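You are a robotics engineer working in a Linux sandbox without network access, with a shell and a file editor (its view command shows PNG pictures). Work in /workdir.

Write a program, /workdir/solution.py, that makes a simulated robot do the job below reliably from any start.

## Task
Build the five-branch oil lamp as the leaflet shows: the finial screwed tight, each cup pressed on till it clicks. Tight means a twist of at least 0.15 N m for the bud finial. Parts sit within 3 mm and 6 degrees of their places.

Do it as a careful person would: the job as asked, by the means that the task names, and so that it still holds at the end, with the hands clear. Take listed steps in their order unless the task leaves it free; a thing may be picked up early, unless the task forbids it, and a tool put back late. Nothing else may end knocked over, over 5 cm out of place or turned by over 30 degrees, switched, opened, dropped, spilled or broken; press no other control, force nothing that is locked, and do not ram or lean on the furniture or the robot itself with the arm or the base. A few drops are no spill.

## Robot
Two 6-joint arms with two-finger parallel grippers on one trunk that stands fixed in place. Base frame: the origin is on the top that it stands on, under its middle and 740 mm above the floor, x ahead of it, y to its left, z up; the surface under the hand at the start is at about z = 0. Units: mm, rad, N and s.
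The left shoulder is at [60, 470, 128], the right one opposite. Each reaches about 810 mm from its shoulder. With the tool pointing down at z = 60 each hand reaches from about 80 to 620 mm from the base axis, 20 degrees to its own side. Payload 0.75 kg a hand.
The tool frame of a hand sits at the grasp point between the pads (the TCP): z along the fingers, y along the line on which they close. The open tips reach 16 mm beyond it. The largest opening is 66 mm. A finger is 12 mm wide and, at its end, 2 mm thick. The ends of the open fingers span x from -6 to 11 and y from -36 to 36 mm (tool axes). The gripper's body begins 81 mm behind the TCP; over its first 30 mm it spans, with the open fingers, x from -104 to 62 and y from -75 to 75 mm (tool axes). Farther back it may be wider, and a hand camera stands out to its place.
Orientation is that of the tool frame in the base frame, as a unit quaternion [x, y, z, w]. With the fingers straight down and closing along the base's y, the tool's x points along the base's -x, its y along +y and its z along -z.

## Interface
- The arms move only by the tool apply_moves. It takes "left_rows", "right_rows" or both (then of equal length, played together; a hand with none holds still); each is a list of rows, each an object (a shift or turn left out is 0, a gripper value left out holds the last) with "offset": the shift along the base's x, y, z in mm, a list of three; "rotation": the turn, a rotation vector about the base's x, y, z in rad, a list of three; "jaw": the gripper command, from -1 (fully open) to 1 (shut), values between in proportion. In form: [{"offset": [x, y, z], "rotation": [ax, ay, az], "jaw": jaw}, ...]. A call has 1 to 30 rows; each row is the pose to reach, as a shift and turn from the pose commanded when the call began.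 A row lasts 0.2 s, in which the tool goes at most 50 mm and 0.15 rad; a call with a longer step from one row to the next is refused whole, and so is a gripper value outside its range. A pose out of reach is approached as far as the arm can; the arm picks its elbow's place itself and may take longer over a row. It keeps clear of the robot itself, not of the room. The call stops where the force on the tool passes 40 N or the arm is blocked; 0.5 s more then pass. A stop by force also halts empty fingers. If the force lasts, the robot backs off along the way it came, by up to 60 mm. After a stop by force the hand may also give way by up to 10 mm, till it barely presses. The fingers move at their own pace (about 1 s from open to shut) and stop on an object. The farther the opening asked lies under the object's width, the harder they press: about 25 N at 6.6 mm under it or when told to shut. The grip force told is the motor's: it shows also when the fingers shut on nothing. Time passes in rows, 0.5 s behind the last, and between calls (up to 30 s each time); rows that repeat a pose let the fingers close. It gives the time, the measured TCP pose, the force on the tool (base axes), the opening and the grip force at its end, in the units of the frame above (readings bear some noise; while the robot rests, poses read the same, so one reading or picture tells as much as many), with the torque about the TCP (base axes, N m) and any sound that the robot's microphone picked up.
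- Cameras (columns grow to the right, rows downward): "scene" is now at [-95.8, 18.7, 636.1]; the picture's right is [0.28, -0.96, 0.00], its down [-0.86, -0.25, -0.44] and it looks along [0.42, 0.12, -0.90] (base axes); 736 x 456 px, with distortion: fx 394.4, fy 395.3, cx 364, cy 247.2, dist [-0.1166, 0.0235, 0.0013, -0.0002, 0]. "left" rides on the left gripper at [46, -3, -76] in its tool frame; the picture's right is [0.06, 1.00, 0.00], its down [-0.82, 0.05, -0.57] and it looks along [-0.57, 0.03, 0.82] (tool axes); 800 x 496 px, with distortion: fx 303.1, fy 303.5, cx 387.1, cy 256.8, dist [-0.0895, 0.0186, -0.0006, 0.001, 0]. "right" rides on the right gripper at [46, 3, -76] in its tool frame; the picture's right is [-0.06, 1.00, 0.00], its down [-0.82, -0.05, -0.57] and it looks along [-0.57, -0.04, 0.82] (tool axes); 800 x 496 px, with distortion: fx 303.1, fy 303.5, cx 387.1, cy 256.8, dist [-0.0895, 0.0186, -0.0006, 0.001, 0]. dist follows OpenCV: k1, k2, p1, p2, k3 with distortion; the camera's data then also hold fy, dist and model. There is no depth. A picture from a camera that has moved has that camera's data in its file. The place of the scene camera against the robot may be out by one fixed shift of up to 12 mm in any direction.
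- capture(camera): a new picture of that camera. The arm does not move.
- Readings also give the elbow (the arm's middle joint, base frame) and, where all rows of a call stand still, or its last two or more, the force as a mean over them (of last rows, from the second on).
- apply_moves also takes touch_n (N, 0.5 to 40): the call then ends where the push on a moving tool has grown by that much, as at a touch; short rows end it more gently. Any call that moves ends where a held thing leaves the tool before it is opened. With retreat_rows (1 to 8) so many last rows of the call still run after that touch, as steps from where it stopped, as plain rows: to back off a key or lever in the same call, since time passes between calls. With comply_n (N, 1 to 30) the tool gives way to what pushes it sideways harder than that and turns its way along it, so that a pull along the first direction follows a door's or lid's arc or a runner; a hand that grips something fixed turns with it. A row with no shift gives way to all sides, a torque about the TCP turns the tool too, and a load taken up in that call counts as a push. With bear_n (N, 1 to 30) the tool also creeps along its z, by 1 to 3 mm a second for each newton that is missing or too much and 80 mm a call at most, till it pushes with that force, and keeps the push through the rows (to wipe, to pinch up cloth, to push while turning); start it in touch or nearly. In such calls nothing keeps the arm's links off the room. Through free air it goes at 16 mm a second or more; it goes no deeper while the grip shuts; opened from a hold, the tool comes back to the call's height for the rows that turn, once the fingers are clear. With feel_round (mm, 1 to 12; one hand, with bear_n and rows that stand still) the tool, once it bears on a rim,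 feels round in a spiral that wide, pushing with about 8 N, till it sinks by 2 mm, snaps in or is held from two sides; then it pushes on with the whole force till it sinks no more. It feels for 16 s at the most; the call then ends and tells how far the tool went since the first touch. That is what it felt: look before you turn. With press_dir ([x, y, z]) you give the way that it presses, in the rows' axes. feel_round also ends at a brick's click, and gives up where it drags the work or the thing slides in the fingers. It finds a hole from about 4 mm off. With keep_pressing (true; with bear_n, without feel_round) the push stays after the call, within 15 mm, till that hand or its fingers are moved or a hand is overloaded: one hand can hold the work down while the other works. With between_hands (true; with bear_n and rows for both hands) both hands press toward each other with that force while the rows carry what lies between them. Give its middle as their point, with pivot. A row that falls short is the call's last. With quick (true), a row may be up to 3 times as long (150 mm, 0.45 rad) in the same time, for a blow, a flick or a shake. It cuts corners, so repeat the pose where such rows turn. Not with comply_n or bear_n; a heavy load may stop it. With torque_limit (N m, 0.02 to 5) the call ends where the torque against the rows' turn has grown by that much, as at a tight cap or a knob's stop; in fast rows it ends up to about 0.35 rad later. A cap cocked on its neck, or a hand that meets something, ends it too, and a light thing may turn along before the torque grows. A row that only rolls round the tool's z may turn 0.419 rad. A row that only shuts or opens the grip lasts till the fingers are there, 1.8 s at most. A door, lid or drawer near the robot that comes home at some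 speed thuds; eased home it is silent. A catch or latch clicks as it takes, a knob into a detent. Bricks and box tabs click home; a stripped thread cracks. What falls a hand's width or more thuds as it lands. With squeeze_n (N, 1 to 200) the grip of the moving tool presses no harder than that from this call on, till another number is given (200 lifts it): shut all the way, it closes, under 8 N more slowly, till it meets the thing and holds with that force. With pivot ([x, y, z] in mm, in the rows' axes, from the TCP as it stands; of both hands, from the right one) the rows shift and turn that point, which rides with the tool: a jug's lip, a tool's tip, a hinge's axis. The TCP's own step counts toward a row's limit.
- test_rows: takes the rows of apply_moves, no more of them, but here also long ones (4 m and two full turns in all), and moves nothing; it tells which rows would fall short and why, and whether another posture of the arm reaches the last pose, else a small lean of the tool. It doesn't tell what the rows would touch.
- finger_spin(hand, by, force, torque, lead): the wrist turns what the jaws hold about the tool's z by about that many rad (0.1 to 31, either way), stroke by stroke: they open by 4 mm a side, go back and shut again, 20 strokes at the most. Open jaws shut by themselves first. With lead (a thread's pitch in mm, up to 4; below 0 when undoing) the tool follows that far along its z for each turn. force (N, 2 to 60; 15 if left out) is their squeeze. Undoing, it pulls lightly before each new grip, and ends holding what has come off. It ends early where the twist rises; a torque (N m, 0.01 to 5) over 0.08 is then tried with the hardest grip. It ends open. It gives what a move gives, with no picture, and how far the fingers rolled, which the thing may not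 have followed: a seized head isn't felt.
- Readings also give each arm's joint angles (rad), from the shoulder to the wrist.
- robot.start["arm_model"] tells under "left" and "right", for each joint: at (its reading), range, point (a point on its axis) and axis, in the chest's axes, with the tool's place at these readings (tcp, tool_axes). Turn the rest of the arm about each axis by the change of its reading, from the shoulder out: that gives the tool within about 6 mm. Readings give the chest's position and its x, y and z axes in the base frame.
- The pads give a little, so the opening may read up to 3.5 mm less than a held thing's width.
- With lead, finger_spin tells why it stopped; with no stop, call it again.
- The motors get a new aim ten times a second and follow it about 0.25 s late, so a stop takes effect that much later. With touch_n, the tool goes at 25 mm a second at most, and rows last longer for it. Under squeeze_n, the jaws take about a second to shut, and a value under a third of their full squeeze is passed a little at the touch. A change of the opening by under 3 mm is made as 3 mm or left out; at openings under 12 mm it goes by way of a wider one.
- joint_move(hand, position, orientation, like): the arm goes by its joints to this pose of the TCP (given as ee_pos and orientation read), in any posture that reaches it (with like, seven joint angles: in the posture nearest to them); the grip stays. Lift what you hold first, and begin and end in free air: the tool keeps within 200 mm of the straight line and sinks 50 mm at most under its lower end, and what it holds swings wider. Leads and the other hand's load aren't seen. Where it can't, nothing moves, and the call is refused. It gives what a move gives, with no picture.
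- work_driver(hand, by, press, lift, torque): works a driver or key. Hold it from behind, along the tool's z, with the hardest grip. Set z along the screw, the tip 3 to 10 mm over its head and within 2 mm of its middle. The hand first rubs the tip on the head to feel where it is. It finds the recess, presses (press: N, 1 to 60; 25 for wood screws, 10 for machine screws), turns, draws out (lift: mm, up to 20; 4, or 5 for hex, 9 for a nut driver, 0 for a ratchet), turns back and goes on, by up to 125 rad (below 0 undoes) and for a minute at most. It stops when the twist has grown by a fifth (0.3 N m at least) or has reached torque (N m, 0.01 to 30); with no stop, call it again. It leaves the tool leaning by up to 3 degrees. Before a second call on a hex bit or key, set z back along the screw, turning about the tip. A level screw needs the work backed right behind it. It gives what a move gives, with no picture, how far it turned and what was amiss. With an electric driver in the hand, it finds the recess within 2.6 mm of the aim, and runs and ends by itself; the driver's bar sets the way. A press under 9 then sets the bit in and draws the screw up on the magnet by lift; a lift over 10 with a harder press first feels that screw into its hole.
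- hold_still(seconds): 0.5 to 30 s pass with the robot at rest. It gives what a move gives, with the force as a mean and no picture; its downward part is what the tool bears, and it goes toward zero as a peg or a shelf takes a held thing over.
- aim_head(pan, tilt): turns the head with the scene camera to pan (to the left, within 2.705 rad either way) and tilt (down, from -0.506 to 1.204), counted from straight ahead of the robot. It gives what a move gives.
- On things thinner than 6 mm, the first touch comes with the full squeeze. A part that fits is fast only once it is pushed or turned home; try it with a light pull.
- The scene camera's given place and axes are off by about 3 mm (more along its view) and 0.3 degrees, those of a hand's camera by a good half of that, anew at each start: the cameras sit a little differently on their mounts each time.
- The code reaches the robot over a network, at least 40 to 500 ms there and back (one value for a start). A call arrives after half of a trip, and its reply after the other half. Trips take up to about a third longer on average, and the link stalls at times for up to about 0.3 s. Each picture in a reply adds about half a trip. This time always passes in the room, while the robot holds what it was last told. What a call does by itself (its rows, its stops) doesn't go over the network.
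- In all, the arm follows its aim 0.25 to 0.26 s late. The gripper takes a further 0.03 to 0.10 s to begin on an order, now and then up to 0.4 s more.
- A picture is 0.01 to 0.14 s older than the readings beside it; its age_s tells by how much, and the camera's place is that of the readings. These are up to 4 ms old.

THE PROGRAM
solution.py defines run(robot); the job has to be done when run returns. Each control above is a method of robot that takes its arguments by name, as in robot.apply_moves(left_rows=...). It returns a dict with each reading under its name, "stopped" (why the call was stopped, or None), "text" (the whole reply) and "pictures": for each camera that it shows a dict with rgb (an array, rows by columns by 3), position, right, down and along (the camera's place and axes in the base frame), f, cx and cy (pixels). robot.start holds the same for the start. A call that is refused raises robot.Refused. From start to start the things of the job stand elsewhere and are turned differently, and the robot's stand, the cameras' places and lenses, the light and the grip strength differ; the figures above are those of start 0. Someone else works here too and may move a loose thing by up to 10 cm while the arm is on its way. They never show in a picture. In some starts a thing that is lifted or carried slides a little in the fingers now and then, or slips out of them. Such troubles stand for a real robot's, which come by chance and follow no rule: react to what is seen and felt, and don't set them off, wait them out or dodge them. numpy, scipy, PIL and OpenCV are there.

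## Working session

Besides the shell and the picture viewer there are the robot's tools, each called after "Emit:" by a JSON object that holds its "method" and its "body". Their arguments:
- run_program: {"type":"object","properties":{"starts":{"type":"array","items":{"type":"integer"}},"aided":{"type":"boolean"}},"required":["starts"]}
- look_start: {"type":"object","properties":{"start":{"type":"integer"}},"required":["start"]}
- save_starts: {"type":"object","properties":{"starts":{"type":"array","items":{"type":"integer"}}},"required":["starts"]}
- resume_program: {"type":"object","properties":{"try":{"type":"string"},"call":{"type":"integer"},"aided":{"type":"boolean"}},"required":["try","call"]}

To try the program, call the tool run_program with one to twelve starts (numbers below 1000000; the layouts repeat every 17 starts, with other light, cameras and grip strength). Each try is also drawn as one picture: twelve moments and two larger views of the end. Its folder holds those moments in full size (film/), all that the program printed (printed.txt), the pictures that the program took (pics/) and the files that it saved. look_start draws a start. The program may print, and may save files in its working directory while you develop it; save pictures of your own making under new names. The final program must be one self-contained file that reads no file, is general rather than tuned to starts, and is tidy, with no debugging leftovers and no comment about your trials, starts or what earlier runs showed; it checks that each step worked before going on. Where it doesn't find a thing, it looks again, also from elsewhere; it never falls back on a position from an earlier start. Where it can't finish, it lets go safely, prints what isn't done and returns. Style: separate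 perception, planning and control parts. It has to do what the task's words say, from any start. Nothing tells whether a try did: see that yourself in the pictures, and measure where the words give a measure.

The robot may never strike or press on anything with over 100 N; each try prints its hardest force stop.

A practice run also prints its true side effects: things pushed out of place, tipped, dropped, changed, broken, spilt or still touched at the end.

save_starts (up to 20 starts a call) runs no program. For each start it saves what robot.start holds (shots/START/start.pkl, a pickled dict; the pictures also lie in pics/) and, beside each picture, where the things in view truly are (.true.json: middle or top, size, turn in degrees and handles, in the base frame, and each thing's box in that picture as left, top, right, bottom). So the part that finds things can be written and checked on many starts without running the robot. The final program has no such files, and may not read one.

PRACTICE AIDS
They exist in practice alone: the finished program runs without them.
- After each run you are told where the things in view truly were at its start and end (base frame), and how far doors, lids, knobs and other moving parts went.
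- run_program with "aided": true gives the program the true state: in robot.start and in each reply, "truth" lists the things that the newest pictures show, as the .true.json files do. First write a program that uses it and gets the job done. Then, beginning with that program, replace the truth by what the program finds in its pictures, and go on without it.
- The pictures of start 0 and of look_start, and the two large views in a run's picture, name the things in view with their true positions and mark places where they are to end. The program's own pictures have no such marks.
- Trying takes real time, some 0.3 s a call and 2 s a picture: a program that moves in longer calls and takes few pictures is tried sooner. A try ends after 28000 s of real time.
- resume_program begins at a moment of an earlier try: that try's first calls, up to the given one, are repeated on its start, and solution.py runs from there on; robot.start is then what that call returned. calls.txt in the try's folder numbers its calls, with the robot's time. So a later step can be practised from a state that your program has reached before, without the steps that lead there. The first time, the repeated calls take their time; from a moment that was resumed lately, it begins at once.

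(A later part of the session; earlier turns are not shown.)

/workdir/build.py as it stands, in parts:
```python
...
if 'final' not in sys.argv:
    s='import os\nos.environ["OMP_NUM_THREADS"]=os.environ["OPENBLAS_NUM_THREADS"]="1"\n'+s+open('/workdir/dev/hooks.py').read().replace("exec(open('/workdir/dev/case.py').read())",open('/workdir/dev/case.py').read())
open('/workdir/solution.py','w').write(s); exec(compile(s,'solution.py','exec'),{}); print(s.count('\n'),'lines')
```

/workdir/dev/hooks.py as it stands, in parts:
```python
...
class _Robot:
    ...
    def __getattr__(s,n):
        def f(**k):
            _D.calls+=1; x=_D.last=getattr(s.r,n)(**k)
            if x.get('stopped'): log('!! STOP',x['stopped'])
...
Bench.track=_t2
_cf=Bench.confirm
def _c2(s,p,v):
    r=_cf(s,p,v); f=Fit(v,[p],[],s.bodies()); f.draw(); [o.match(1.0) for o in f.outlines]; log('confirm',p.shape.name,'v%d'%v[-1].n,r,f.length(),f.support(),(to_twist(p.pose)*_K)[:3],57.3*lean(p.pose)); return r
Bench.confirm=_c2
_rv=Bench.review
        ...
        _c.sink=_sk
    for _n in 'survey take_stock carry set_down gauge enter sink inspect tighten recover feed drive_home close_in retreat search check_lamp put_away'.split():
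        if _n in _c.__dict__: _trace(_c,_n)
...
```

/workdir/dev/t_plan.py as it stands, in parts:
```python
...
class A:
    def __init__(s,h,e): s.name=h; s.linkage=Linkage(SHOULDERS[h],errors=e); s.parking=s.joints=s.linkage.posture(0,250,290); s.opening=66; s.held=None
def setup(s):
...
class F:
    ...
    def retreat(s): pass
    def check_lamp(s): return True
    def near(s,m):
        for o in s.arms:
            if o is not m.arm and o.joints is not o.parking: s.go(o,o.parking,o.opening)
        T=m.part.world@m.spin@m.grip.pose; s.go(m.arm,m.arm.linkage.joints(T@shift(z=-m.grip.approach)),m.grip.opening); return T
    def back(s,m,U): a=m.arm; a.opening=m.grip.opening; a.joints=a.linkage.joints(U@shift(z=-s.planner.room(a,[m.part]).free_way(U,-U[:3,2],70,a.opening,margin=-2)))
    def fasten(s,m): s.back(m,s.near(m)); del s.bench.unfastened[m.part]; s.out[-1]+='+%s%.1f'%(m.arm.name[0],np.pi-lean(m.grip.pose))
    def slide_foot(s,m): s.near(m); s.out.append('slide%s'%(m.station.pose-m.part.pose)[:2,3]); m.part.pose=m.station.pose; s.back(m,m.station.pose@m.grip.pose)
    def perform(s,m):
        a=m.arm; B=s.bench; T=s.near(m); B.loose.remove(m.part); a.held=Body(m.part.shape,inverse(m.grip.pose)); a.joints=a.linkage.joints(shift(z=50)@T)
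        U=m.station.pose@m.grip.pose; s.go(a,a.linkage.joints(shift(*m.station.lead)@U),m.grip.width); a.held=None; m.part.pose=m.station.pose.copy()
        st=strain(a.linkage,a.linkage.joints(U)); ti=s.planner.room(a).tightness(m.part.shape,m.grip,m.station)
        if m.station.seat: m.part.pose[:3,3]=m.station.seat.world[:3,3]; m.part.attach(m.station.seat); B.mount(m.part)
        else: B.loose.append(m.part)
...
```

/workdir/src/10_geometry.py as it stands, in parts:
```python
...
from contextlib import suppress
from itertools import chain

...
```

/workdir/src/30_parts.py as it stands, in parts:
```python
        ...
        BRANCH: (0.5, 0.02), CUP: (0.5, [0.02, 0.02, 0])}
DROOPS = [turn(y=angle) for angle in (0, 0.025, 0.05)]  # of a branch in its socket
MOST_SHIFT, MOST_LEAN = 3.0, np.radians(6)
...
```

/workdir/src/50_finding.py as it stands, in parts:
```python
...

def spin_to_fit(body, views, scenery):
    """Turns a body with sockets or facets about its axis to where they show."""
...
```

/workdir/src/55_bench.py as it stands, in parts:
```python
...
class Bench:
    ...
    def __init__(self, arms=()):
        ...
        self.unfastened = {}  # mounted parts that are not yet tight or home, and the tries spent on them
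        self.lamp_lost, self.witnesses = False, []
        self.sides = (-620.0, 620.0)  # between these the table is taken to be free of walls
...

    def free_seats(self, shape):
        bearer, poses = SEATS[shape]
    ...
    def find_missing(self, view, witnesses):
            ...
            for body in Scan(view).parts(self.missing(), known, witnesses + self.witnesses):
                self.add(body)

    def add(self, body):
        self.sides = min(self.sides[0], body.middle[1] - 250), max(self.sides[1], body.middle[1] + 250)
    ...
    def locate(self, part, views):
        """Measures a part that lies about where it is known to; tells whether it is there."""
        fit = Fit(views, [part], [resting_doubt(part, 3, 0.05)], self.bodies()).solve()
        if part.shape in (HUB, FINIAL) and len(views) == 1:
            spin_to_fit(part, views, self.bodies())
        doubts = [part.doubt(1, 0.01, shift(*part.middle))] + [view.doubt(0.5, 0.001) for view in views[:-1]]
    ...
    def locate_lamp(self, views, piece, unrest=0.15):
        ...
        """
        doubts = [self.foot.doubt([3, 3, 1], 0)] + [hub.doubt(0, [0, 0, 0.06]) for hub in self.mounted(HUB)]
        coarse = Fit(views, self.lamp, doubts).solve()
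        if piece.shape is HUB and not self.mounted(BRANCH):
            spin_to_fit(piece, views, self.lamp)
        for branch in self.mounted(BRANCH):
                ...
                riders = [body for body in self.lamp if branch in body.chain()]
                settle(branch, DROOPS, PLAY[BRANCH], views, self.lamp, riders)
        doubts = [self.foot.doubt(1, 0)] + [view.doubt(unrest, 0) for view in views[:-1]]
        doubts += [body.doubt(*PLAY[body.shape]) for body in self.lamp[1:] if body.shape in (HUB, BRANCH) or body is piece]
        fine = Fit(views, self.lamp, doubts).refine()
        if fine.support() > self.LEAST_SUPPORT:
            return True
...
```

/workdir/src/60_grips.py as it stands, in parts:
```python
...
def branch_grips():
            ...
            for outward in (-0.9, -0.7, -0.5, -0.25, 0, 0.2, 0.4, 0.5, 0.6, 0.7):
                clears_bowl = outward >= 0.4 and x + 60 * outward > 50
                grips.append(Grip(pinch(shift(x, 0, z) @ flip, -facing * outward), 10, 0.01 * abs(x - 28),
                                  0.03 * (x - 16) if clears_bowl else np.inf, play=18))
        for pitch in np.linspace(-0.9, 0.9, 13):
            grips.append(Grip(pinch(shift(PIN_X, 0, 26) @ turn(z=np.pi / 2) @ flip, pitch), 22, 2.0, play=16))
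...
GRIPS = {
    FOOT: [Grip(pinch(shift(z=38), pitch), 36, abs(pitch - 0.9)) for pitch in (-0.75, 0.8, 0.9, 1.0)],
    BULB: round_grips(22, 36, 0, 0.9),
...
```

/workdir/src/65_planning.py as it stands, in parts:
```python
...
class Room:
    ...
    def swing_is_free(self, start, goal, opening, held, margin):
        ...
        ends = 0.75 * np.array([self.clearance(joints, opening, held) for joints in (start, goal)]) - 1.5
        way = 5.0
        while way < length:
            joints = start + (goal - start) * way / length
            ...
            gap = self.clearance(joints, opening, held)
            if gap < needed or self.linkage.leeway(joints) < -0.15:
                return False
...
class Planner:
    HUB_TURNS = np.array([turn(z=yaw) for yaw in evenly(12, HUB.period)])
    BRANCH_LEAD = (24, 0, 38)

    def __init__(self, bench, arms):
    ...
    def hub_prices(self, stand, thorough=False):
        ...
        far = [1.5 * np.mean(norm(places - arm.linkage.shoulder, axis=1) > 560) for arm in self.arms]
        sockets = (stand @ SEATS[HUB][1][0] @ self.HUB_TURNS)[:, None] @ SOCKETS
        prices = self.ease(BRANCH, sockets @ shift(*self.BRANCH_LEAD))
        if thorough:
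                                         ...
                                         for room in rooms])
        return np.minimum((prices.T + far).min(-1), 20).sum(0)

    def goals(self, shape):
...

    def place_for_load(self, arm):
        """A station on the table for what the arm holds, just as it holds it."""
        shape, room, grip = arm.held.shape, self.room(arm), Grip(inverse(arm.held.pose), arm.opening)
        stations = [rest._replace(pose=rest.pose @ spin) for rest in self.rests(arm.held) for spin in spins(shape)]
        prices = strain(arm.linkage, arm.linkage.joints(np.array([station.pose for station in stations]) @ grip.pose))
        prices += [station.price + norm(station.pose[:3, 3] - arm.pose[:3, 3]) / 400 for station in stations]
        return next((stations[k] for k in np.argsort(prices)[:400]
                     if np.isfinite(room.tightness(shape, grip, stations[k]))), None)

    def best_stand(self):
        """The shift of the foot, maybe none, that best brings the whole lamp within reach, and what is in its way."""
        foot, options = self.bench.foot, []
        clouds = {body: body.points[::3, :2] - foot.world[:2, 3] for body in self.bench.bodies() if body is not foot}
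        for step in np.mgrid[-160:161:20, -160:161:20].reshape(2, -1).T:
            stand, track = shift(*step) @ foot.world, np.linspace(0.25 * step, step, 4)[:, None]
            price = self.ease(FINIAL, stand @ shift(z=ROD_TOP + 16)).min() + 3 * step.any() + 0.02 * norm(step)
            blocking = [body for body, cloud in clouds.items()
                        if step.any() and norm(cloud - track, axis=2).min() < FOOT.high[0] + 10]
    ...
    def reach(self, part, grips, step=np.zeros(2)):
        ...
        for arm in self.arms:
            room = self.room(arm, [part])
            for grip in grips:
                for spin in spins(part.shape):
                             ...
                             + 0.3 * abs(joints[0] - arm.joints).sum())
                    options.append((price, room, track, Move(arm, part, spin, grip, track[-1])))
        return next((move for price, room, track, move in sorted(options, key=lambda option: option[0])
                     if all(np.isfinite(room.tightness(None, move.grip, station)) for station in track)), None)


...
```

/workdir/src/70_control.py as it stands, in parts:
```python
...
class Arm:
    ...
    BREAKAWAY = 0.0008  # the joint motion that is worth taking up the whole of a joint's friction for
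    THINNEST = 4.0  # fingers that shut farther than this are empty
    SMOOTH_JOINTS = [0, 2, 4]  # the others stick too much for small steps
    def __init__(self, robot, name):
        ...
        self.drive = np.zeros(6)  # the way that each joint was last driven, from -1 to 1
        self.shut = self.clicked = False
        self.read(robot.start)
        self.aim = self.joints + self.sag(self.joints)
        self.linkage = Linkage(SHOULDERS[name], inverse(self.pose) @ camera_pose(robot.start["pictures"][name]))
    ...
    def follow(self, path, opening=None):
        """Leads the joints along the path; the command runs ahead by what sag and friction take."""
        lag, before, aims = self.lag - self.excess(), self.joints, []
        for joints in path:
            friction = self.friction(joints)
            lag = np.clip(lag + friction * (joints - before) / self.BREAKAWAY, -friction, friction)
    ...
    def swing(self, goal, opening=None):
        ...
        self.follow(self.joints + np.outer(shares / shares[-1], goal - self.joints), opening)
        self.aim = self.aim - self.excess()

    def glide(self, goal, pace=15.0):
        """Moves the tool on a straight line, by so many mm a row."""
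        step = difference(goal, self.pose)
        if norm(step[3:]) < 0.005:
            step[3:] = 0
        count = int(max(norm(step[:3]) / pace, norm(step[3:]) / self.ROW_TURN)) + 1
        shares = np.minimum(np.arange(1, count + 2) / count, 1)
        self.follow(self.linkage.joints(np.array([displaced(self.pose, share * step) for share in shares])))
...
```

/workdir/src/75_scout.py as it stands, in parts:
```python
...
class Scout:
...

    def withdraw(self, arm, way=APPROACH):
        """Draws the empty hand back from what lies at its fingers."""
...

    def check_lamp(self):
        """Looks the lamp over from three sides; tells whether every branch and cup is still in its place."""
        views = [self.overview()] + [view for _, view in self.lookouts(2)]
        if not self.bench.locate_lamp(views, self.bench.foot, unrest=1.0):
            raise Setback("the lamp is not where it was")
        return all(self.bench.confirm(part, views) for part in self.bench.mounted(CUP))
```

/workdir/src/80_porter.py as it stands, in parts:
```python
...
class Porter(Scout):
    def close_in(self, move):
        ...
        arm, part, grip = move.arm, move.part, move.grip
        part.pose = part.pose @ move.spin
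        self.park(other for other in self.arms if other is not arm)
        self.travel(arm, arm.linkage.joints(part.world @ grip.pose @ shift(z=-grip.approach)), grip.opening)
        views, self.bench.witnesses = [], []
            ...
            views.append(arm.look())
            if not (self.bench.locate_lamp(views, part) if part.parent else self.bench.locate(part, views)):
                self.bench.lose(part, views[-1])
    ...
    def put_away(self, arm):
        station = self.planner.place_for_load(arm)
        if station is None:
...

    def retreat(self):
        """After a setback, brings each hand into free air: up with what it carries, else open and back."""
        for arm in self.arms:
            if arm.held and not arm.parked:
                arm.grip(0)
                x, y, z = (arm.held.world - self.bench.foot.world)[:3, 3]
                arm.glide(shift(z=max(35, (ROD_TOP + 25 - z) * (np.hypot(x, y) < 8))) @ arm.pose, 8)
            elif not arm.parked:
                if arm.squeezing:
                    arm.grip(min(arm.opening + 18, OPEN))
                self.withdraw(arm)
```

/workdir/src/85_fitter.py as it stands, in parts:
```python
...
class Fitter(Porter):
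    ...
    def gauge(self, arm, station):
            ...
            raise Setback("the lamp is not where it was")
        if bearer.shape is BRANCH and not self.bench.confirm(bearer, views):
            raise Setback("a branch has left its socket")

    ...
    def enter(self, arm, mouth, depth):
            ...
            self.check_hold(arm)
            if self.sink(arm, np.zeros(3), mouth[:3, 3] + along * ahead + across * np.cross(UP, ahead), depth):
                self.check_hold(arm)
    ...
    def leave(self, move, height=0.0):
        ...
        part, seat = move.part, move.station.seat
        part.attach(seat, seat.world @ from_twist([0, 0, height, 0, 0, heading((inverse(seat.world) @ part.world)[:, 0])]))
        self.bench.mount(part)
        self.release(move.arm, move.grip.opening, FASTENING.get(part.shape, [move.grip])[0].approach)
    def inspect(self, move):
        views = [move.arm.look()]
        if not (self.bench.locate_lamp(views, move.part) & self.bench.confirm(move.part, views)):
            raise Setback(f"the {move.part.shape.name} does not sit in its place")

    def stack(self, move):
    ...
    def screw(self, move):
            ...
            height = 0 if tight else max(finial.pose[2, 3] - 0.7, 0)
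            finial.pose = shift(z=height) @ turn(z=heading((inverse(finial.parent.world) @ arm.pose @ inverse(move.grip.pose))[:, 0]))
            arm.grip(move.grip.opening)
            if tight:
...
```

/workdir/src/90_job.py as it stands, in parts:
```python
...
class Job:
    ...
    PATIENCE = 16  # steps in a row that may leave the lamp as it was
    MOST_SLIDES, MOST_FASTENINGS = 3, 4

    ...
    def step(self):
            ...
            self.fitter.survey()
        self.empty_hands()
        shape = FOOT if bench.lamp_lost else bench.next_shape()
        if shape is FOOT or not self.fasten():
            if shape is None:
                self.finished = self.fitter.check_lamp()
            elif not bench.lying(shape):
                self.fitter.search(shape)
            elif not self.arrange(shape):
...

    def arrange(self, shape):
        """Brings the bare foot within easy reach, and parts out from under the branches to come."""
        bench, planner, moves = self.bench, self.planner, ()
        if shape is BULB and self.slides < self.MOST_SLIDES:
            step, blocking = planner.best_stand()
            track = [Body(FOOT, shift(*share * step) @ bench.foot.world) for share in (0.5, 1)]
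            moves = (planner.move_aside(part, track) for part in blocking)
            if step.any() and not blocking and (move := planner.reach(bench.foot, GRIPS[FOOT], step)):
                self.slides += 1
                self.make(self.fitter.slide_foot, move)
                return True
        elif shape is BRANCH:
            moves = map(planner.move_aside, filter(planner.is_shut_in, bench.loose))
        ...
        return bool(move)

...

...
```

```bash
cd /workdir/dev; cat > e1.py <<'E'
from ed import *
edit('src/30_parts.py','DROOPS = [turn(y=angle) for angle in (0, 0.025, 0.05)]  # of a branch in its socket',
 'BRANCH_SETS = [turn(y=droop, z=yaw) for droop in (0.04, 0.01) for yaw in (0, 0.03, -0.03, 0.06, -0.06)]')
method('src/50_finding.py','settle','''
def settle(body, poses, play, views, scenery, riders=None, reaches=(3, 2, 1), loyalty=0.0):
    """Fits the body, within its play, from each of the poses on; keeps the best fit and gives its support.

    Another pose has to beat the first one by the loyalty.
    """
    outcomes = []
    for body.pose in poses:
        fit = Fit(views, riders or [body], [body.doubt(*play)], scenery).refine([reaches])
        outcomes.append((fit.support() - loyalty * bool(outcomes), body.pose))
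    support, body.pose = max(outcomes, key=lambda outcome: outcome[0])
    return support
''')
method('src/50_finding.py','spin_to_fit','''
def spin_to_fit(body, views, scenery, loyalty=0.0):
    """Turns a body with sockets or facets about its axis to where they show."""
    poses = [body.pose @ turn(z=body.shape.period * k / 7) for k in (0, 1, -1, 2, -2, 3, -3)]
    settle(body, poses, ([0.5, 0.5, 0], [0, 0, 0.06]), views, scenery, loyalty=loyalty)
''')
edit('src/55_bench.py',
'''        self.lamp_lost, self.witnesses''','''        self.doubted = []  # mounted parts that want a closer look
        self.lamp_lost, self.witnesses''',
'''    def free_seats(self''','''    def unmount(self, part):
        self.lamp.remove(part)
        self.unfastened.pop(part, None)

    def respin(self, part, spin):
        """Regards a part as turned about its axis; what is stacked on it stays as it is."""
        part.pose = part.pose @ spin
        for piece in self.lamp[1:] if part.shape is FOOT else ():
            piece.pose = inverse(spin) @ piece.pose

    def free_seats(self''',
'''whether it is there."""
        fit = Fit(views, [part], [resting_doubt(part, 3''','''whether it is there."""
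        if part in self.lamp and len(self.lamp) > 1:
            return self.locate_lamp(views, part)
        fit = Fit(views, [part], [resting_doubt(part, 3''',
'hub.doubt(0, [0, 0, 0.06])','hub.doubt(0, [0, 0, 0.02])',
'spin_to_fit(piece, views, self.lamp)','spin_to_fit(piece, views, self.lamp, loyalty=0.03)',
'settle(branch, DROOPS,','settle(branch, [branch.pose] + BRANCH_SETS,',
'''        doubts += [body.doubt(*PLAY[body.shape]) for body in self.lamp[1:] if body.shape in (HUB, BRANCH) or body is piece]
''','''        doubts += [body.doubt(*PLAY[body.shape]) for body in self.lamp[1:]
                   if body.shape in (HUB, BRANCH) or body is piece]
''')
method('src/55_bench.py','confirm','''
    def sits(self, part, views):
        """Whether a mounted part shows within its tolerances."""
        fit = Fit(views, [part], [part.doubt(*PLAY[part.shape])], self.bodies()).refine()
        unseen = fit.length() > self.LEAST_OUTLINE and fit.support() < self.LEAST_SUPPORT
        if unseen or norm(part.pose[:3, 3]) > MOST_SHIFT or lean(part.pose) > MOST_LEAN:
            fit.undo()
            return False
        return True
''')
edit('src/60_grips.py','''                clears_bowl = outward >= 0.4 and x + 60 * outward > 50
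                grips.append(Grip(pinch(shift(x, 0, z) @ flip, -facing * outward), 10, 0.01 * abs(x - 28),
                                  0.03 * (x - 16) if clears_bowl else np.inf, play=18))
''','''                gap = x + 70 * outward - 50  # between the hand and the bowl
                mounting = 0.03 * (x - 16) + 0.3 * ramp(gap, 10, 4) if gap > 4 and outward >= 0.4 else np.inf
                grips.append(Grip(pinch(shift(x, 0, z) @ flip, -facing * outward), 10, 0.01 * abs(x - 28),
                                  mounting, play=18))
''')
edit('src/65_planning.py',
'''        way = 5.0
''','''        way, least_leeway = 5.0, min(self.linkage.leeway(start), 0) - 0.15
''','self.linkage.leeway(joints) < -0.15','self.linkage.leeway(joints) < least_leeway',
'''    BRANCH_LEAD = (24, 0, 38)
''','''    HUB_DRAG = {-1: 0.1, 0: 0.4, 1: 0.25, 2: 0.1, 3: 0.1, 4: 0.05}  # odds that the finial drags it so many turns back
    BRANCH_LEAD = (24, 0, 38)
''',
'''        sockets = (stand @ SEATS[HUB][1][0] @ self.HUB_TURNS)[:, None] @ SOCKETS
''','''        turns = [hub.pose for hub in self.bench.mounted(HUB)] or self.HUB_TURNS
        sockets = (stand @ SEATS[HUB][1][0] @ turns)[:, None] @ SOCKETS
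''',
'''        return np.minimum((prices.T + far).min(-1), 20).sum(0)
''','''        prices = np.minimum((prices.T + far).min(-1), 20).sum(0)
        return sum(odds * np.roll(prices, steps) for steps, odds in self.HUB_DRAG.items())
''',
'''            price = self.ease(FINIAL, stand @ shift(z=ROD_TOP + 16)).min() + 3 * step.any() + 0.02 * norm(step)
''','''            price = self.ease(FINIAL, stand @ shift(z=ROD_TOP + 16)).min() + effort * step.any() + 0.02 * norm(step)
''',
'''        foot, options = self.bench.foot, []
        clouds = {body: body.points[::3, :2] - foot.world[:2, 3] for body in self.bench.bodies() if body is not foot}
''','''        foot, options, effort = self.bench.foot, [], 2.5 + 0.5 * len(self.bench.lamp)
        clouds = {body: body.points[::3, :2] - foot.world[:2, 3] for body in self.bench.bodies()
                  if body not in self.bench.lamp}
''',
'''            room = self.room(arm, [part])
            for grip in grips:''','''            rooms = [self.room(arm, [part])] + 2 * [self.room(arm, self.bench.lamp)]
            for grip in grips:''',
'''                    options.append((price, room, track, Move(arm, part, spin, grip, track[-1])))
        return next((move for price, room, track, move in sorted(options, key=lambda option: option[0])
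                     if all(np.isfinite(room.tightness(None, move.grip, station)) for station in track)), None)
''','''                    options.append((price, zip(rooms, track), Move(arm, part, spin, grip, track[-1])))
        return next((move for price, stops, move in sorted(options, key=lambda option: option[0])
                     if all(np.isfinite(room.tightness(None, move.grip, station)) for room, station in stops)), None)

    def viewpoints(self, piece):
        """Up to two postures, as (arm, joints), from which empty hands see a piece of the lamp from different sides."""
        options, chosen, rooms = [], [], {arm: self.room(arm) for arm in self.arms}
        for arm, yaw, pitch in product(self.arms, evenly(18), (0, 0.3)):
            tool = shift(*piece.middle) @ turn(z=yaw) @ turn(y=np.pi - pitch) @ shift(85, 0, -80)
            joints, eye = arm.linkage.joints(tool), (tool @ arm.linkage.mount - self.bench.foot.world)[:2, 3]
            price = strain(arm.linkage, joints) + 0.1 * abs(joints - arm.joints).sum() + 3 * ramp(norm(eye), 130, 90)
            options.append((price, yaw, arm, joints))
        for price, yaw, arm, joints in sorted(options, key=lambda option: option[0]):
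            apart = all(abs(wrap(yaw - other[0])) > 1.2 for other in chosen)
            if len(chosen) < 2 and apart and np.isfinite(price) and rooms[arm].clearance(joints, OPEN) > 15:
                chosen.append((yaw, arm, joints))
        return [choice[1:] for choice in chosen]
''')
edit('src/10_geometry.py','import chain','import chain, product')
edit('src/70_control.py',
'''        self.shut = self.clicked = False
''','''        self.shut = self.clicked = False
        self.in_free_air = True
''',
'''        lag, before, aims = self.lag - self.excess(), self.joints, []
''','''        lag, before, aims = self.lag - self.excess(), self.joints, []
        self.in_free_air = False
''',
'''        self.aim = self.aim - self.excess()

''','''        self.aim = self.aim - self.excess()
        miss = norm(difference(self.linkage.pose(goal), self.pose)[:3])
        if miss > self.USUAL_MISS:
            self.anchor()
        if miss > 2 * self.USUAL_MISS:
            raise Setback("the arm was held up on its way")
        self.in_free_air = True

''','''    THINNEST =''','''    USUAL_MISS = 14.0  # how far from its goal a swing through free air may end
    THINNEST =''')
edit('src/75_scout.py','''    def check_lamp(self):''','''    def examine(self, piece):
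        """Measures a piece of the lamp from close by with empty hands; gives the pictures."""
        views = []
        for arm, joints in self.planner.viewpoints(piece):
            self.make_way(arm)
            self.travel(arm, joints, OPEN)
            views.append(arm.look())
        views = views or [self.overview()]
        self.bench.locate_lamp(views, piece, unrest=1.0)
        return views

    def verify(self, part):
        """Takes a closer look at a mounted part that did not show as it should."""
        views = self.examine(part)
        if not self.bench.sits(part, views):
            self.bench.unmount(part)
            self.bench.find_on_lamp(part.shape, views)
            raise Setback(f"a {part.shape.name} does not sit in its place")

    def check_lamp(self):''','''    def withdraw(self''','''    def make_way(self, arm):
        self.park(other for other in self.arms if other is not arm)

    def withdraw(self''')
method('src/75_scout.py','check_lamp','''
    def check_lamp(self):
        """Looks the lamp over from three sides to see that every cup, and so every branch, is still in its place."""
        views = [self.overview()] + [view for _, view in self.lookouts(2)]
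        if not self.bench.locate_lamp(views, self.bench.foot, unrest=1.0):
            raise Setback("the lamp is not where it was")
        for part in self.bench.mounted(CUP):
            if not self.bench.sits(part, views):
                self.verify(part)
        self.park(self.arms)
''')
edit('src/80_porter.py','''        part.pose = part.pose @ move.spin
        self.park(other for other in self.arms if other is not arm)
''','''        self.bench.respin(part, move.spin)
        self.make_way(arm)
''','if not (self.bench.locate_lamp(views, part) if part.parent else self.bench.locate(part, views)):','if not self.bench.locate(part, views):')
method('src/80_porter.py','sink','''
    def sink(self, arm, tip, mouth, depth, sideways=0.7, force=7.0, stirs=0):
        """Lowers the tip of what is held in small steps to so far under the mouth; False if it meets something.

        Where it catches at the mouth, it is stirred up to so many times.
        """
        for _ in range(30):
            point = apply(arm.held.world, tip)
            miss, height = (mouth - point)[:2], (point - mouth)[2]
            if height < -depth:
                return True
            if height > 2:
                arm.retare()
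            if stirs and height < 2 and arm.pressure > force / 2:
                stirs -= 1
                arm.nudge(np.zeros(3), point, stir=1.5)
            elif arm.pressure > force:
                return False
            else:
                steering = height > -1.5
                aligned = not steering or norm(miss) < sideways + 0.4 * max(height, 0)
                arm.nudge([*(0.7 * miss * steering), -np.clip(abs(height) / 2, 1.2, 3) if aligned else -0.3], point)
        return False
''')
method('src/80_porter.py','retreat','''
    def retreat(self):
        """After a setback, brings each hand into free air: up with what it carries, else open and back."""
        for arm in self.arms:
            if arm.held and not arm.in_free_air:
                arm.grip(0)
                x, y, z = (arm.held.world - self.bench.foot.world)[:3, 3]
                way = max(25, (ROD_TOP + 25 - z) * (np.hypot(x, y) < 8))
                way = self.planner.room(arm).free_way(arm.pose, UP, way, arm.opening, margin=-2)
                arm.glide(shift(z=way) @ arm.pose, 8)
            elif not arm.in_free_air:
                if arm.squeezing:
                    arm.grip(min(arm.opening + 18, OPEN))
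                self.withdraw(arm)
            arm.in_free_air = True
''')
edit('src/85_fitter.py','''        if bearer.shape is BRANCH and not self.bench.confirm(bearer, views):
            raise Setback("a branch has left its socket")''','''        if bearer.shape is BRANCH and not self.bench.sits(bearer, views):
            self.bench.doubted.append(bearer)
            raise Setback("a branch does not show in its socket")''',
'''            if self.sink(arm, np.zeros(3), mouth[:3, 3] + along * ahead + across * np.cross(UP, ahead), depth):''',
'''            aim = mouth[:3, 3] + along * ahead + across * np.cross(UP, ahead)
            if self.sink(arm, np.zeros(3), aim, depth, stirs=2):''',
'''        if not (self.bench.locate_lamp(views, move.part) & self.bench.confirm(move.part, views)):
            raise Setback(f"the {move.part.shape.name} does not sit in its place")
''','''        if not (self.bench.locate_lamp(views, move.part) and self.bench.sits(move.part, views)):
            self.verify(move.part)
''','''            finial.pose = shift(z=height) @ turn(z=heading((inverse(finial.parent.world) @ arm.pose @ inverse(move.grip.pose))[:, 0]))
''','''            yaw = heading((inverse(finial.parent.world) @ arm.pose @ inverse(move.grip.pose))[:, 0])
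            finial.pose = shift(z=height) @ turn(z=yaw)
''','''        part.attach(seat, seat.world @ from_twist([0, 0, height, 0, 0, heading((inverse(seat.world) @ part.world)[:, 0])]))
''','''        yaw = heading((inverse(seat.world) @ part.world)[:, 0])
        part.attach(seat, seat.world @ shift(z=height) @ turn(z=yaw))
''')
edit('src/90_job.py','''        self.empty_hands()
        shape = FOOT''','''        self.empty_hands()
        if bench.doubted and not bench.lamp_lost:
            self.fitter.verify(bench.doubted.pop())
        shape = FOOT''','''                self.finished = self.fitter.check_lamp()
''','''                self.fitter.check_lamp()
                self.finished = True
''')
method('src/90_job.py','arrange','''
    def arrange(self, shape):
        """Brings the lamp within easy reach, and parts out from under the branches to come; tells whether it did."""
        bench, planner, moves = self.bench, self.planner, ()
        first_branch = shape is BRANCH and not bench.mounted(BRANCH)
        if first_branch:
            self.fitter.examine(*bench.mounted(HUB))
            self.fitter.park(self.fitter.arms)
        if (shape is BULB or first_branch) and self.slides < self.MOST_SLIDES:
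            step, blocking = planner.best_stand()
            track = [Body(FOOT, shift(*share * step) @ bench.foot.world) for share in (0.5, 1)]
            moves = (planner.move_aside(part, track) for part in blocking)
            if step.any() and not blocking and (move := planner.reach(bench.foot, GRIPS[FOOT], step)):
                self.slides += 1
                self.make(self.fitter.slide_foot, move)
                return True
        if shape is BRANCH:
            moves = chain(moves, map(planner.move_aside, filter(planner.is_shut_in, bench.loose)))
        if move := next(filter(None, moves), None):
            self.make(self.fitter.perform, move)
        return bool(move)
''')
edit('src/90_job.py','MOST_SLIDES, MOST_FASTENINGS = 3, 4','MOST_SLIDES, MOST_FASTENINGS = 5, 4')
method('src/90_job.py','report','''
    def report(self):
        undone = Counter(f"{shape.name} not mounted" for shape in self.bench.kit_without(self.bench.lamp))
        undone.update(f"{part.shape.name} not {'tight' if part.shape is FINIAL else 'heard to click'}"
                      for part in self.bench.unfastened)
        if undone:
            print("Not done: " + ", ".join(f"{count} x {what}" for what, count in undone.items()))
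        else:
            print("The lamp is built." if self.finished else "Not done: the last look over the lamp.")
''')
method('src/65_planning.py','place_for_load','''
    def place_for_load(self, arm):
        """A station on the table for what the arm holds, just as it holds it: if need be, a little aslant."""
        shape, room, grip = arm.held.shape, self.room(arm), Grip(inverse(arm.held.pose), arm.opening)
        rests = self.rests(arm.held)
        for slant in (0, 0.15, -0.15, 0.3, -0.3):
            turns = spins(shape) @ turn(*slant * grip.pose[:3, 1])
            stations = [rest._replace(pose=resting(shape, pose, apply(rest.pose, shape.middle)).pose)
                        for rest in rests for pose in rest.pose @ turns]
            tools = np.array([station.pose for station in stations]) @ grip.pose
            prices = strain(arm.linkage, arm.linkage.joints(tools)) + [station.price for station in stations]
            for k in np.argsort(prices + norm((tools - arm.pose)[:, :3, 3], axis=1) / 400)[:400]:
                if np.isfinite(room.tightness(shape, grip, stations[k])):
                    return stations[k]
        return None
''')
edit('dev/hooks.py','_cf=Bench.confirm','_cf=Bench.sits','Bench.confirm=_c2','Bench.sits=_c2',"search check_lamp put_away'","search check_lamp put_away examine verify'",
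"            _D.calls+=1; x=","            if _D.calls>LIMIT: raise RuntimeError('call limit')\n            _D.calls+=1; x=")
open('case.py','w').write('RESUME=None; LIMIT=1600\n')
edit('dev/t_plan.py','''    def check_lamp(s): return True
''','''    def check_lamp(s):
        for p in s.bench.lamp[6:]:
            n=len(s.planner.viewpoints(p))
            if n<2: s.out.append('V%d'%n)
    def park(s,arms): s.take_stock()
    def examine(s,p):
        if not hasattr(s,'dr'): s.dr=1; p.pose=p.pose@turn(z=np.radians(-float(os.environ.get('DRAG',0))))
        v=s.planner.viewpoints(p); s.out.append('E'+''.join(a.name[0] for a,q in v))
        for a,q in v:
            for o in s.arms:
                if o is not a and o.joints is not o.parking: s.go(o,o.parking,o.opening)
            s.go(a,q,66)
''',"def slide_foot(s,m): s.near(m);","def slide_foot(s,m): s.near(m); s.bench.respin(m.part,m.spin);","Linkage(SHOULDERS[h],errors=e)","Linkage(SHOULDERS[h],shift(46,0,-76),errors=e)")
E
python e1.py && cd .. && python build.py && cd dev && ./par.sh t_plan.py
```

```text
2624 lines
0 [290. -33.] Bl Hl Dr Or f~l fr+r0.0 Erl C~r Erl S~r28 Erl Sl28 Sl28 Sl28 Sr28 S~l28 Sr28!0.5,0.9 Cr+r0.0 Cr+r0.0 Cr+r0.2 Cr+r0.5 C~r Cl+l0.3  t26
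1 [322. 187.] slide[-60. 120.] Bl Hl Dl Ol f~r fl+l0.0 Ell S~l28 Ell Sl28 Sl34 S~r28 Sl28 S~l28 Sl28 S~l28 Sl28 Cl+l0.0 Cl+l0.0 Cr+l0.2 C~r Cl+l0.0 C~r Cl+l0.0  t29
2 [ 308. -207.] slide[-60. -40.] Br Hr Dr Or fr+r0.0 Err S~r28 Err Sr22 Sl28 S~l16 Sr28 S~l16 Sr28 S~l28 Sr28 Cr+r0.0 Cr+r0.0 Cr+r0.0 Cr+r0.0 Cr+r0.0  t38
3 [221. 153.] slide[80.  0.] Br Hl Dr Or f~r fl+l0.0 Elr S~l16 Elr Sr28 Sl28 Sl28 S~l28 Sl28 S~l28 Sl28 Cr+r0.5 Cr+r0.5 Cr+l0.2 C~r Cl+l0.0 C~r Cl+l0.0  t40
4 [ 282. -101.] C~r slide[-80. -40.] Br Hl Dr Or fr+r0.0 Erl S~l28 Erl Sl28 S~l66 Sl28 S~l28 Sr28 S~l34 Sr28 S~l28 Sr28 Cr+r0.0 Cr+r0.0 Cr+r0.0 Cr+r0.0 Cr+r0.2  t30
5 [267. -94.] slide[-60. -20.] Br Hl Dr Or fr+r0.0 Erl S~r28 Erl Sr28 S~r28 Sr28 Sl28 S~l28 Sr28 S~l28 Sr28!0.3,0.9 Cr+r0.0 Cr+r0.0 Cr+r0.0 Cr+r0.0 Cr+r0.2  t26
6 [200. -16.] Bl Hl Dr Or fr+r0.0 Erl S~r22 Erl Sl28 Sr28 S~l28 Sl22 Sr28 S~l66 Sl22!0.3,0.9 Cr+r0.0 Cr+r0.0 Cr+r0.0 Cr!0.9,0.5+r0.3 Cr+r0.3  t19
7 [ 170. -135.] Bl Hr Dr Or fr+r0.0 Erl Sr28 Sl28!0.8,0.9 S~l28 Sr28 S~l28 Sr28 S~l28 Sr28 Cr+r0.0 Cr+r0.0 Cl+l0.3 Cr+r0.0 Cr+r0.0  t27
9 [ 193. -145.] Br Hr Dr Or fr+r0.0 Erl Sr28 S~l66 Sl34 S~l28 Sr28 S~l0 S~l28 Sr28!0.3,0.9 S~l66 Sr28!0.3,1.0 Cr+r0.0 Cr+r0.0 Cr+r0.0 Cr+r0.0 Cr+r0.0  t20
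10 [289. 183.] slide[-40.  60.] Bl Hl Dl Ol f~r fl+l0.0 Ell S~l28 Ell Sl28 S~l22 Sl28 Sl28 S~l28 Sl28 Sl28 Cl+l0.0 Cl+l0.0 Cl+l0.0 Cr+l0.2 C~r Cl+l0.0  t24
11 [ 280. -101.] slide[-80.   0.] Br Hr Dr Or fr+r0.0 Erl Sl28 Sl16 S~l28 Sr28 S~l28 Sr28 S~l28 Sr28!0.3,0.9 Cl+l0.3 Cr+r0.0 Cr+r0.0 Cr+r0.0 Cr+r0.0  t24
12 [263. 112.] slide[-60.  20.] Bl Hl Dl Ol fl+l0.0 Elr Sl28 S~l28 Sl28 S~l28 Sl28 Sl22 S~l28 Sr28 Cr+r0.5 Cr+r0.3 Cr+r0.5 Cr!1.3,0.8+l0.2 C~r Cl+l0.0  t21
13 [304. 101.] Bl Hl Dl Ol f~r fl+l0.0 Elr S~l28 Elr Sl28 S~l28 S~l0 Sl22 S~l28 Sl28 Sl28 S~r66 Sr16 Cr+r0.5 Cr+r0.3 Cl+l0.0 Cr+r0.5 C~r Cl+l0.0  t42
14 [ 294. -130.] S~r28 slide[-160.  -40.] Br Hr Dr Or fr+r0.0 Erl Sl34!0.7,0.6 S~l28 Sr28 Sl28 S~l28 Sr28 S~l28 Sr22 Cr+r0.0 Cr+r0.0 Cr+r0.0 Cr+r0.0 Cr+r0.0  t32
15 [246. -29.] slide[-40. -20.] Br Hl Dr Or fr+r0.0 Erl Sl34 S~l28 Sl28 S~l66 Sl28 S~l28 Sr28 S~l28 Sr28!0.3,0.9 Cr+r0.0 Cr+r0.0 Cr+r0.2 Cr+r0.3 Cr!1.4,1.1+r0.3  t36
16 [255.  70.] slide[-60.  80.] Bl Hl Dl Or f~l fl+l0.0 Elr S~l66 Elr S~l28 Elr Sl28 Sl34 S~l41 S~l66 Sl22 S~l41 S~l66 Sl28 S~l28 Sr22 Cr+r0.3 Cr+r0.2 Cr+r0.5 Cr!0.6,0.8+l0.2 C~r Cl+l0.0  t30
```

```bash
cd /workdir/dev; export OMP_NUM_THREADS=1 OPENBLAS_NUM_THREADS=1; (timeout 100 python t_plan.py 25; DRAG=20 timeout 150 python t_plan.py 17 22 30) & DRAG=30 timeout 200 python t_plan.py 17 22 30 33; wait; cat > t_pl.py <<'E'
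from shots import *
import re
run='036_start8'
fs=sorted(glob.glob('/workdir/runs/%s/state_*_step.pkl'%run),key=lambda f:int(re.findall(r'state_(\d+)',f)[0]))
j=load(run,os.path.basename(fs[-1]))[0]
for a in j.fitter.arms:
    if a.held:
        t=time.time(); st=j.planner.place_for_load(a); print(st and (st.pose[:3,3],lean(st.pose)),time.time()-t)
E
python t_pl.py; grep review ../runs/036_start*/trace.txt | grep '7[0-9][0-9]\.' | cut -c1-220 | head -5
```

```text
8 [222.  68.] Bl Hl Dr Or f~l fl+l0.0 Elr S~r28 Elr Sl28 Sl28 S~l28 Sl22 Sl28 S~r28 Sr28 Cl+l0.0 Cr+r0.2 Cr+r0.2 Cr+r0.5 C~r Cl+l0.0  t29
0 [290. -33.] Bl Hl Dr Or f~l fr+r0.0 Erl S~r28 Erl Sl28 Sl28 S~l28 Sr28 Sr28 FAIL  t21
5 [267. -94.] slide[-60. -20.] Br Hl Dr Or fr+r0.0 Erl S~r28 Erl Sr28 S~r28 Sr28 Sl28 S~l28 Sr28 FAIL  t25
13 [304. 101.] Bl Hl Dl Ol f~r fl+l0.0 Elr S~l28 Elr Sl28 S~l0 Sl28 S~l28 Sr34 Sl28 FAIL  t27
16 [255.  70.] slide[-60.  80.] Bl Hl Dl Or f~l fl+l0.0 Elr S~l66 Elr S~l28 Elr Sr28 Sl34 S~l41 S~l66 Sl28 S~l41 S~r66 Sr28 FAIL  t28
0 [290. -33.] Bl Hl Dr Or f~l fr+r0.0 Erl S~r28 Erl Sl28 Sl28 S~l28 Sr34 Sr28 FAIL  t22
5 [267. -94.] slide[-60. -20.] Br Hl Dr Or fr+r0.0 Erl S~r28 Erl Sr28 Sr28 Sl28 S~l28 Sr28 Sl16!0.8,0.5 Cr+r0.0 Cr+r0.0 Cr+r0.0 Cr+r0.0 Cr+r0.2  t22
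13 [304. 101.] Bl Hl Dl Ol f~r fl+l0.0 Elr S~l28 Elr Sl28 S~l0 S~l66 Sl28 S~l28 Sl28 Sl28!1.2,0.9 S~l28 Sr28!0.3,1.0 Cr+r0.5 Cr+r0.3 Cl+l0.0 Cr+l0.2 C~r Cl+l0.0  t39
(array([200.  , 336.9 ,  13.29]), np.float64(0.1100024113631122)) 0.6721611022949219
../runs/036_start8/trace.txt:  review v504 gone [] new ['scroll branch [527. 716.   7.] lean 1.48'] missing [] 
../runs/036_start8/trace.txt:  review v711 gone ['scroll branch [527. 716.   7.] lean 1.48'] new ['scroll branch [508. 705.   7.] lean 1.62'] missing [] 
../runs/036_start8/trace.txt:  review v712 gone ['scroll branch [508. 705.   7.] lean 1.62'] new ['scroll branch [515. 717.  14.] lean 0.26'] missing [] 
../runs/036_start8/trace.txt:  review v713 gone ['scroll branch [515. 717.  14.] lean 0.26'] new ['scroll branch [501. 702.  11.] lean 3.11'] missing [] 
../runs/036_start8/trace.txt:  review v714 gone ['scroll branch [501. 702.  11.] lean 3.11'] new ['scroll branch [508. 706.   7.] lean 1.61'] missing [] 
```

```bash
cd /workdir/dev; cat > clr3.py <<'E'
from core import *
lamp=[Body(S,SEATS[S][1][0]) for S in (BULB,HUB,BANDED,BOWL,FINIAL)]
for z,skip,w in ((34,None,36),(38,None,36),(62,0,36),(107,1,24)):
    cloud=np.concatenate([b.points for k,b in enumerate(lamp) if k!=skip]+([Body(FOOT,np.eye(4)).points] if skip is not None else []))
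    row=[]
    for p in (-1,-.9,-.75,.8,.9,1.0,1.1,1.2,1.3,1.4):
        T=pinch(shift(z=z),p); c=[]
        for op in (w,w+22): c.append(min(Body(s,T@shift(y=k*op/2)).distance(cloud).min() for k,s in FINGERS.items()))
        row.append('%.2f: palm %.0f tbl %.0f f %.0f %.0f'%(p,Body(PALM,T).distance(cloud).min()-5,Body(PALM,T).points[:,2].min()-2,*c))
    print(z,' | '.join(row))
E
python clr3.py; python - <<'E'
from shots import *
im=cv2.imread('/workdir/runs/036_start8/v712.png'); cv2.imwrite('/workdir/tmp/m.png',im)
E
```

```text
34 -1.00: palm 15 tbl -9 f 4 10 | -0.90: palm 8 tbl 6 f 3 7 | -0.75: palm -4 tbl 30 f -2 5 | 0.80: palm -26 tbl 46 f -1 5 | 0.90: palm -16 tbl 36 f 3 7 | 1.00: palm -5 tbl 26 f 4 10 | 1.10: palm 7 tbl 16 f 4 12 | 1.20: palm 20 tbl 6 f 5 12 | 1.30: palm 34 tbl -3 f 5 13 | 1.40: palm 42 tbl -13 f 4 13
38 -1.00: palm 15 tbl -5 f 2 9 | -0.90: palm 8 tbl 10 f 1 7 | -0.75: palm -3 tbl 34 f -4 4 | 0.80: palm -23 tbl 50 f -1 4 | 0.90: palm -13 tbl 40 f 1 7 | 1.00: palm -3 tbl 30 f 2 9 | 1.10: palm 9 tbl 20 f 4 11 | 1.20: palm 21 tbl 10 f 4 12 | 1.30: palm 35 tbl 1 f 4 12 | 1.40: palm 43 tbl -9 f 4 12
62 -1.00: palm 14 tbl 19 f -5 1 | -0.90: palm 7 tbl 34 f -6 1 | -0.75: palm -6 tbl 58 f -7 -0 | 0.80: palm -16 tbl 74 f -7 -0 | 0.90: palm -5 tbl 64 f -6 1 | 1.00: palm 7 tbl 54 f -5 1 | 1.10: palm 20 tbl 44 f -4 2 | 1.20: palm 30 tbl 34 f -2 3 | 1.30: palm 33 tbl 25 f -0 4 | 1.40: palm 26 tbl 15 f 2 5
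107 -1.00: palm 9 tbl 64 f 1 12 | -0.90: palm 4 tbl 79 f 1 10 | -0.75: palm -5 tbl 103 f 1 6 | 0.80: palm 8 tbl 119 f 1 9 | 0.90: palm 15 tbl 109 f 1 12 | 1.00: palm 20 tbl 99 f 1 12 | 1.10: palm 25 tbl 89 f 1 12 | 1.20: palm 30 tbl 79 f 1 12 | 1.30: palm 36 tbl 70 f 1 12 | 1.40: palm 40 tbl 60 f 1 12
```

View /workdir/tmp/m.png

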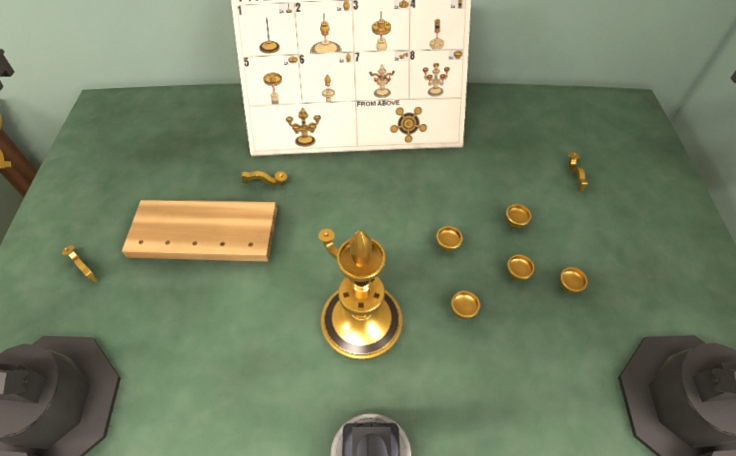

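```bash
cd /workdir/dev; cat > e2.py <<'E'
from ed import *
edit('src/60_grips.py','''    FOOT: [Grip(pinch(shift(z=38), pitch), 36, abs(pitch - 0.9)) for pitch in (-0.75, 0.8, 0.9, 1.0)],''','''    FOOT: [Grip(pinch(shift(z=38), pitch), 36, abs(pitch - 0.9)) for pitch in (-0.75, 0.8, 0.9, 1.0, 1.1, 1.18)],''')
edit('src/55_bench.py','''                self.add(body)

''','''                if not self.gone(view, [body]):
                    self.add(body)

''')
E
python e2.py; export OMP_NUM_THREADS=1 OPENBLAS_NUM_THREADS=1; (DRAG=20 timeout 250 python t_plan.py 17 22 30 33 21 28) & DRAG=30 timeout 250 python t_plan.py 17 22 30 33 29 32; wait; ls *.py
```

```text
0 [250.  47.] Bl Hl Dr Or f~l fr+r0.0 Erl slide[-40.  80.] Elr S~l28 Elr Sl28 S~r28 Sl28 S~l28 Sl28 Sr28 S~l16 Sr28 Cl+l0.0 Cr+r0.0 Cr+r0.2 Cr!0.6,0.8+l0.2 C~r Cl+l0.0  t24
5 [247. -54.] slide[-60. -20.] Br Hl Dr Or fr+r0.0 Erl S~r28 Erl slide[-20.  40.] Erl Sr28 Sl28 S~r28 Sr28 S~l28 Sl28!0.6,0.9 Sl28 Cr+r0.0 Cr+r0.0 Cr+r0.0 Cr+r0.2 Cr+r0.3  t28
13 [264. 161.] Bl Hl Dl Ol f~r fl+l0.0 Elr slide[-40.  60.] Elr S~l0 Elr Sl28 S~l34 Sl28 S~l28 Sl28 Sl28 S~r41 S~l66 Sl28 Cr+r0.5 Cl+l0.0 Cr+l0.2 Cr+l0.2 C~r Cl+l0.0  t25
16 [255. 110.] slide[-60.  80.] Bl Hl Dl Or f~l fl+l0.0 Elr slide[ 0. 40.] Elr S~l22 Elr Sl34 S~l41 S~l66 Sl22 S~l41 S~l66 Sl28 S~l28 Sr28 Sl28 Cr+r0.5 Cr+r0.3 Cr+r0.5 Cr!2.0,0.9+l0.2 C~r Cl+l0.0  t30
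12 [263. 112.] slide[-60.  20.] Bl Hl Dl Ol fl+l0.0 Elr Sl28 S~l28 Sl28 S~l28 Sl28 Sl34 S~l28 Sr28 Cr+r0.3 Cr+r0.5 Cr+r0.5 C~r Cl+l0.0 C~r Cl+l0.0  t23
15 [226.  71.] slide[-40. -20.] Br Hl Dr Or fr+r0.0 Erl slide[-20. 100.] Elr S~l28 Elr S~l66 Elr Sl28 Sl28 S~l22 Sl28 S~l34 Sl22 S~l28 Sr28 Cr+r0.3 Cr+r0.2 Cr+r0.5 Cr!0.6,0.8+l0.2 C~r Cl+l0.0  t46
0 [250.  47.] Bl Hl Dr Or f~l fr+r0.0 Erl slide[-40.  80.] Elr S~l28 Elr Sl28 S~r28 Sl28 S~l28 Sl28 Sr28 S~l28 Sr34 Cr+r0.0 Cr+r0.3 Cr+r0.3 Cr!1.3,0.8+l0.2 C~r Cl+l0.0  t23
5 [267. -94.] slide[-60. -20.] Br Hl Dr Or fr+r0.0 Erl S~r28 Erl Sr28 Sr28 Sl28 S~l28 Sr28 Sl16!0.8,0.5 Cr+r0.0 Cr+r0.0 Cr+r0.0 Cr+r0.0 Cr+r0.2  t22
13 [304. 101.] Bl Hl Dl Ol f~r fl+l0.0 Elr S~l28 Elr Sl28 S~l0 S~l66 Sl28 S~l28 Sl28 Sl28!1.2,0.9 S~l28 Sr28!0.3,1.0 Cr+r0.5 Cr+r0.3 Cl+l0.0 Cr+l0.2 C~r Cl+l0.0  t38
16 [255.  70.] slide[-60.  80.] Bl Hl Dl Or f~l fl+l0.0 Elr S~l66 Elr S~l28 Elr Sr28 Sl34 S~l41 S~l66 Sl28 S~l41 S~l66 Sl28 Sl34 Cr+r0.2 Cr+r0.2 Cr+r0.5 Cr+r0.5 C~r Cl+l0.0  t36
4 [ 282. -101.] C~r slide[-80. -40.] Br Hl Dr Or fr+r0.0 Erl S~r28 Erl X(25 25 0.22)[ 0.81  0.58  1.41 -0.47  1.7  -0.72][ 1.34  0.63  0.92 -0.35  1.88 -0.93] Sr28 Sl28!1.4,0.0 S~l66 Sr28 S~l28 Sr28 S~l34 Sr28 Cr+r0.0 Cr+r0.0 Cr+r0.0 Cr+r0.0 Cr+r0.2  t50
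11 [ 280. -101.] slide[-80.   0.] Br Hr Dr Or fr+r0.0 Erl Sl28 Sl16!0.9,0.5 S~l28 Sr28 S~l28 Sr28 S~l28 Sr28 Cl+l0.3 Cr+r0.0 Cr+r0.0 Cr+r0.0 Cr+r0.2  t27
arm1.py
cal1.py
cal2.py
cal3.py
cal4.py
case.py
clr.py
clr2.py
clr3.py
col.py
core.py
data.py
e1.py
e2.py
ed.py
elbow.py
elbow2.py
exp.py
fric.py
fric2.py
fs.py
held2.py
hooks.py
ident.py
ident2.py
ident3.py
ident4.py
ident5.py
ident6.py
ident7.py
ident8.py
ident9.py
lay.py
leaf.py
lib0.py
models0.py
mont.py
plot.py
plugall.py
plugfit.py
plugplot.py
plugs.py
plugview.py
pushes.py
rect.py
ref.py
ref2.py
ref3.py
ref4.py
rolls.py
shapeba.py
shots.py
side.py
sinks.py
sinks2.py
stiff.py
t1.py
t2.py
t3.py
t4.py
t5.py
t6.py
t7.py
t8.py
t9.py
t_find.py
t_insp.py
t_map.py
t_pl.py
t_plan.py
t_survey.py
t_yaw.py
tenon.py
top.py
tv.py
v0.py
```

```bash
cd /workdir/dev; cat > t_rt.py <<'E'
from t_plan import *
import t_plan
go=F.go
def g(s,a,q,o):
    r=s.planner.room(a)
    if r.route(a.joints,q,o,a.held) is None:
        pickle.dump((r,a.joints,q,o,a.held),open('/workdir/tmp/rt.pkl','wb')); print(a.linkage.pose(a.joints),a.linkage.pose(q),s.bench.leaflet.pose,s.bench.foot.middle); sys.exit()
    a.joints=q; a.opening=o
F.go=g
job(21).work()
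E
DRAG=20 python t_rt.py; cat > t_rt2.py <<'E'
from core import *
import core
r,a,b,o,h=pickle.load(open('/workdir/tmp/rt.pkl','rb'))
for e in (a,b):
  for margin in (18,10):
    pts=[j for j in r.waypoints(e,120) if r.linkage.leeway(j)>0 and r.clearance(j,o,h)>margin]
    print(len(pts),sum(r.swing_is_free(e,j,o,h,margin) for j in pts))
pk=r.linkage.posture(0,250,290)
for e in (a,b):
    t=time.time(); print(r.route(e,pk,o,h),time.time()-t)
E
python t_rt2.py
```

```text
[[  -0.     -1.     -0.    400.  ]
 [  -0.72    0.     -0.69 -247.53]
 [   0.69    0.     -0.72   77.21]
 [   0.      0.      0.      1.  ]] [[  0.49  -0.83   0.27 236.91]
 [ -0.73  -0.56  -0.4  -34.77]
 [  0.48  -0.    -0.88 160.48]
 [  0.     0.     0.     1.  ]] [[   1.     -0.01    0.    580.31]
 [   0.01    1.      0.   -112.39]
 [   0.      0.      1.      0.  ]
 [   0.      0.      0.      1.  ]] [ 281.64 -101.09  100.  ]
42 37
52 48
58 42
66 56
[[-0.01 -0.36  1.73  0.02  1.74 -0.05]] 0.04835247993469238
[[ 1.39  0.59  0.62 -0.38  1.69 -0.67]
 [-0.01 -0.36  1.73  0.02  1.74 -0.05]] 1.6447222232818604
```

```bash
cd /workdir/dev; cat > e2.py <<'E'
from ed import *
method('src/75_scout.py','travel','''
    def travel(self, arm, goal, opening=None):
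        room, widest = self.planner.room(arm), max(arm.opening, opening or 0)
        for stops in ([arm.joints, goal], [arm.joints, arm.parking, goal]):
            legs = [room.route(start, end, widest, arm.held) for start, end in zip(stops, stops[1:])]
            if all(leg is not None for leg in legs):
                break
        else:
            raise Setback("there is no free way for the arm")
        for joints in np.concatenate(legs):
            arm.swing(joints, opening)
''')
E
python e2.py; cd ..; python build.py; free -m
```

```text
2629 lines
               total        used        free      shared  buff/cache   available
Mem:            3984         366        3457          13         401        3618
Swap:              0           0           0
```

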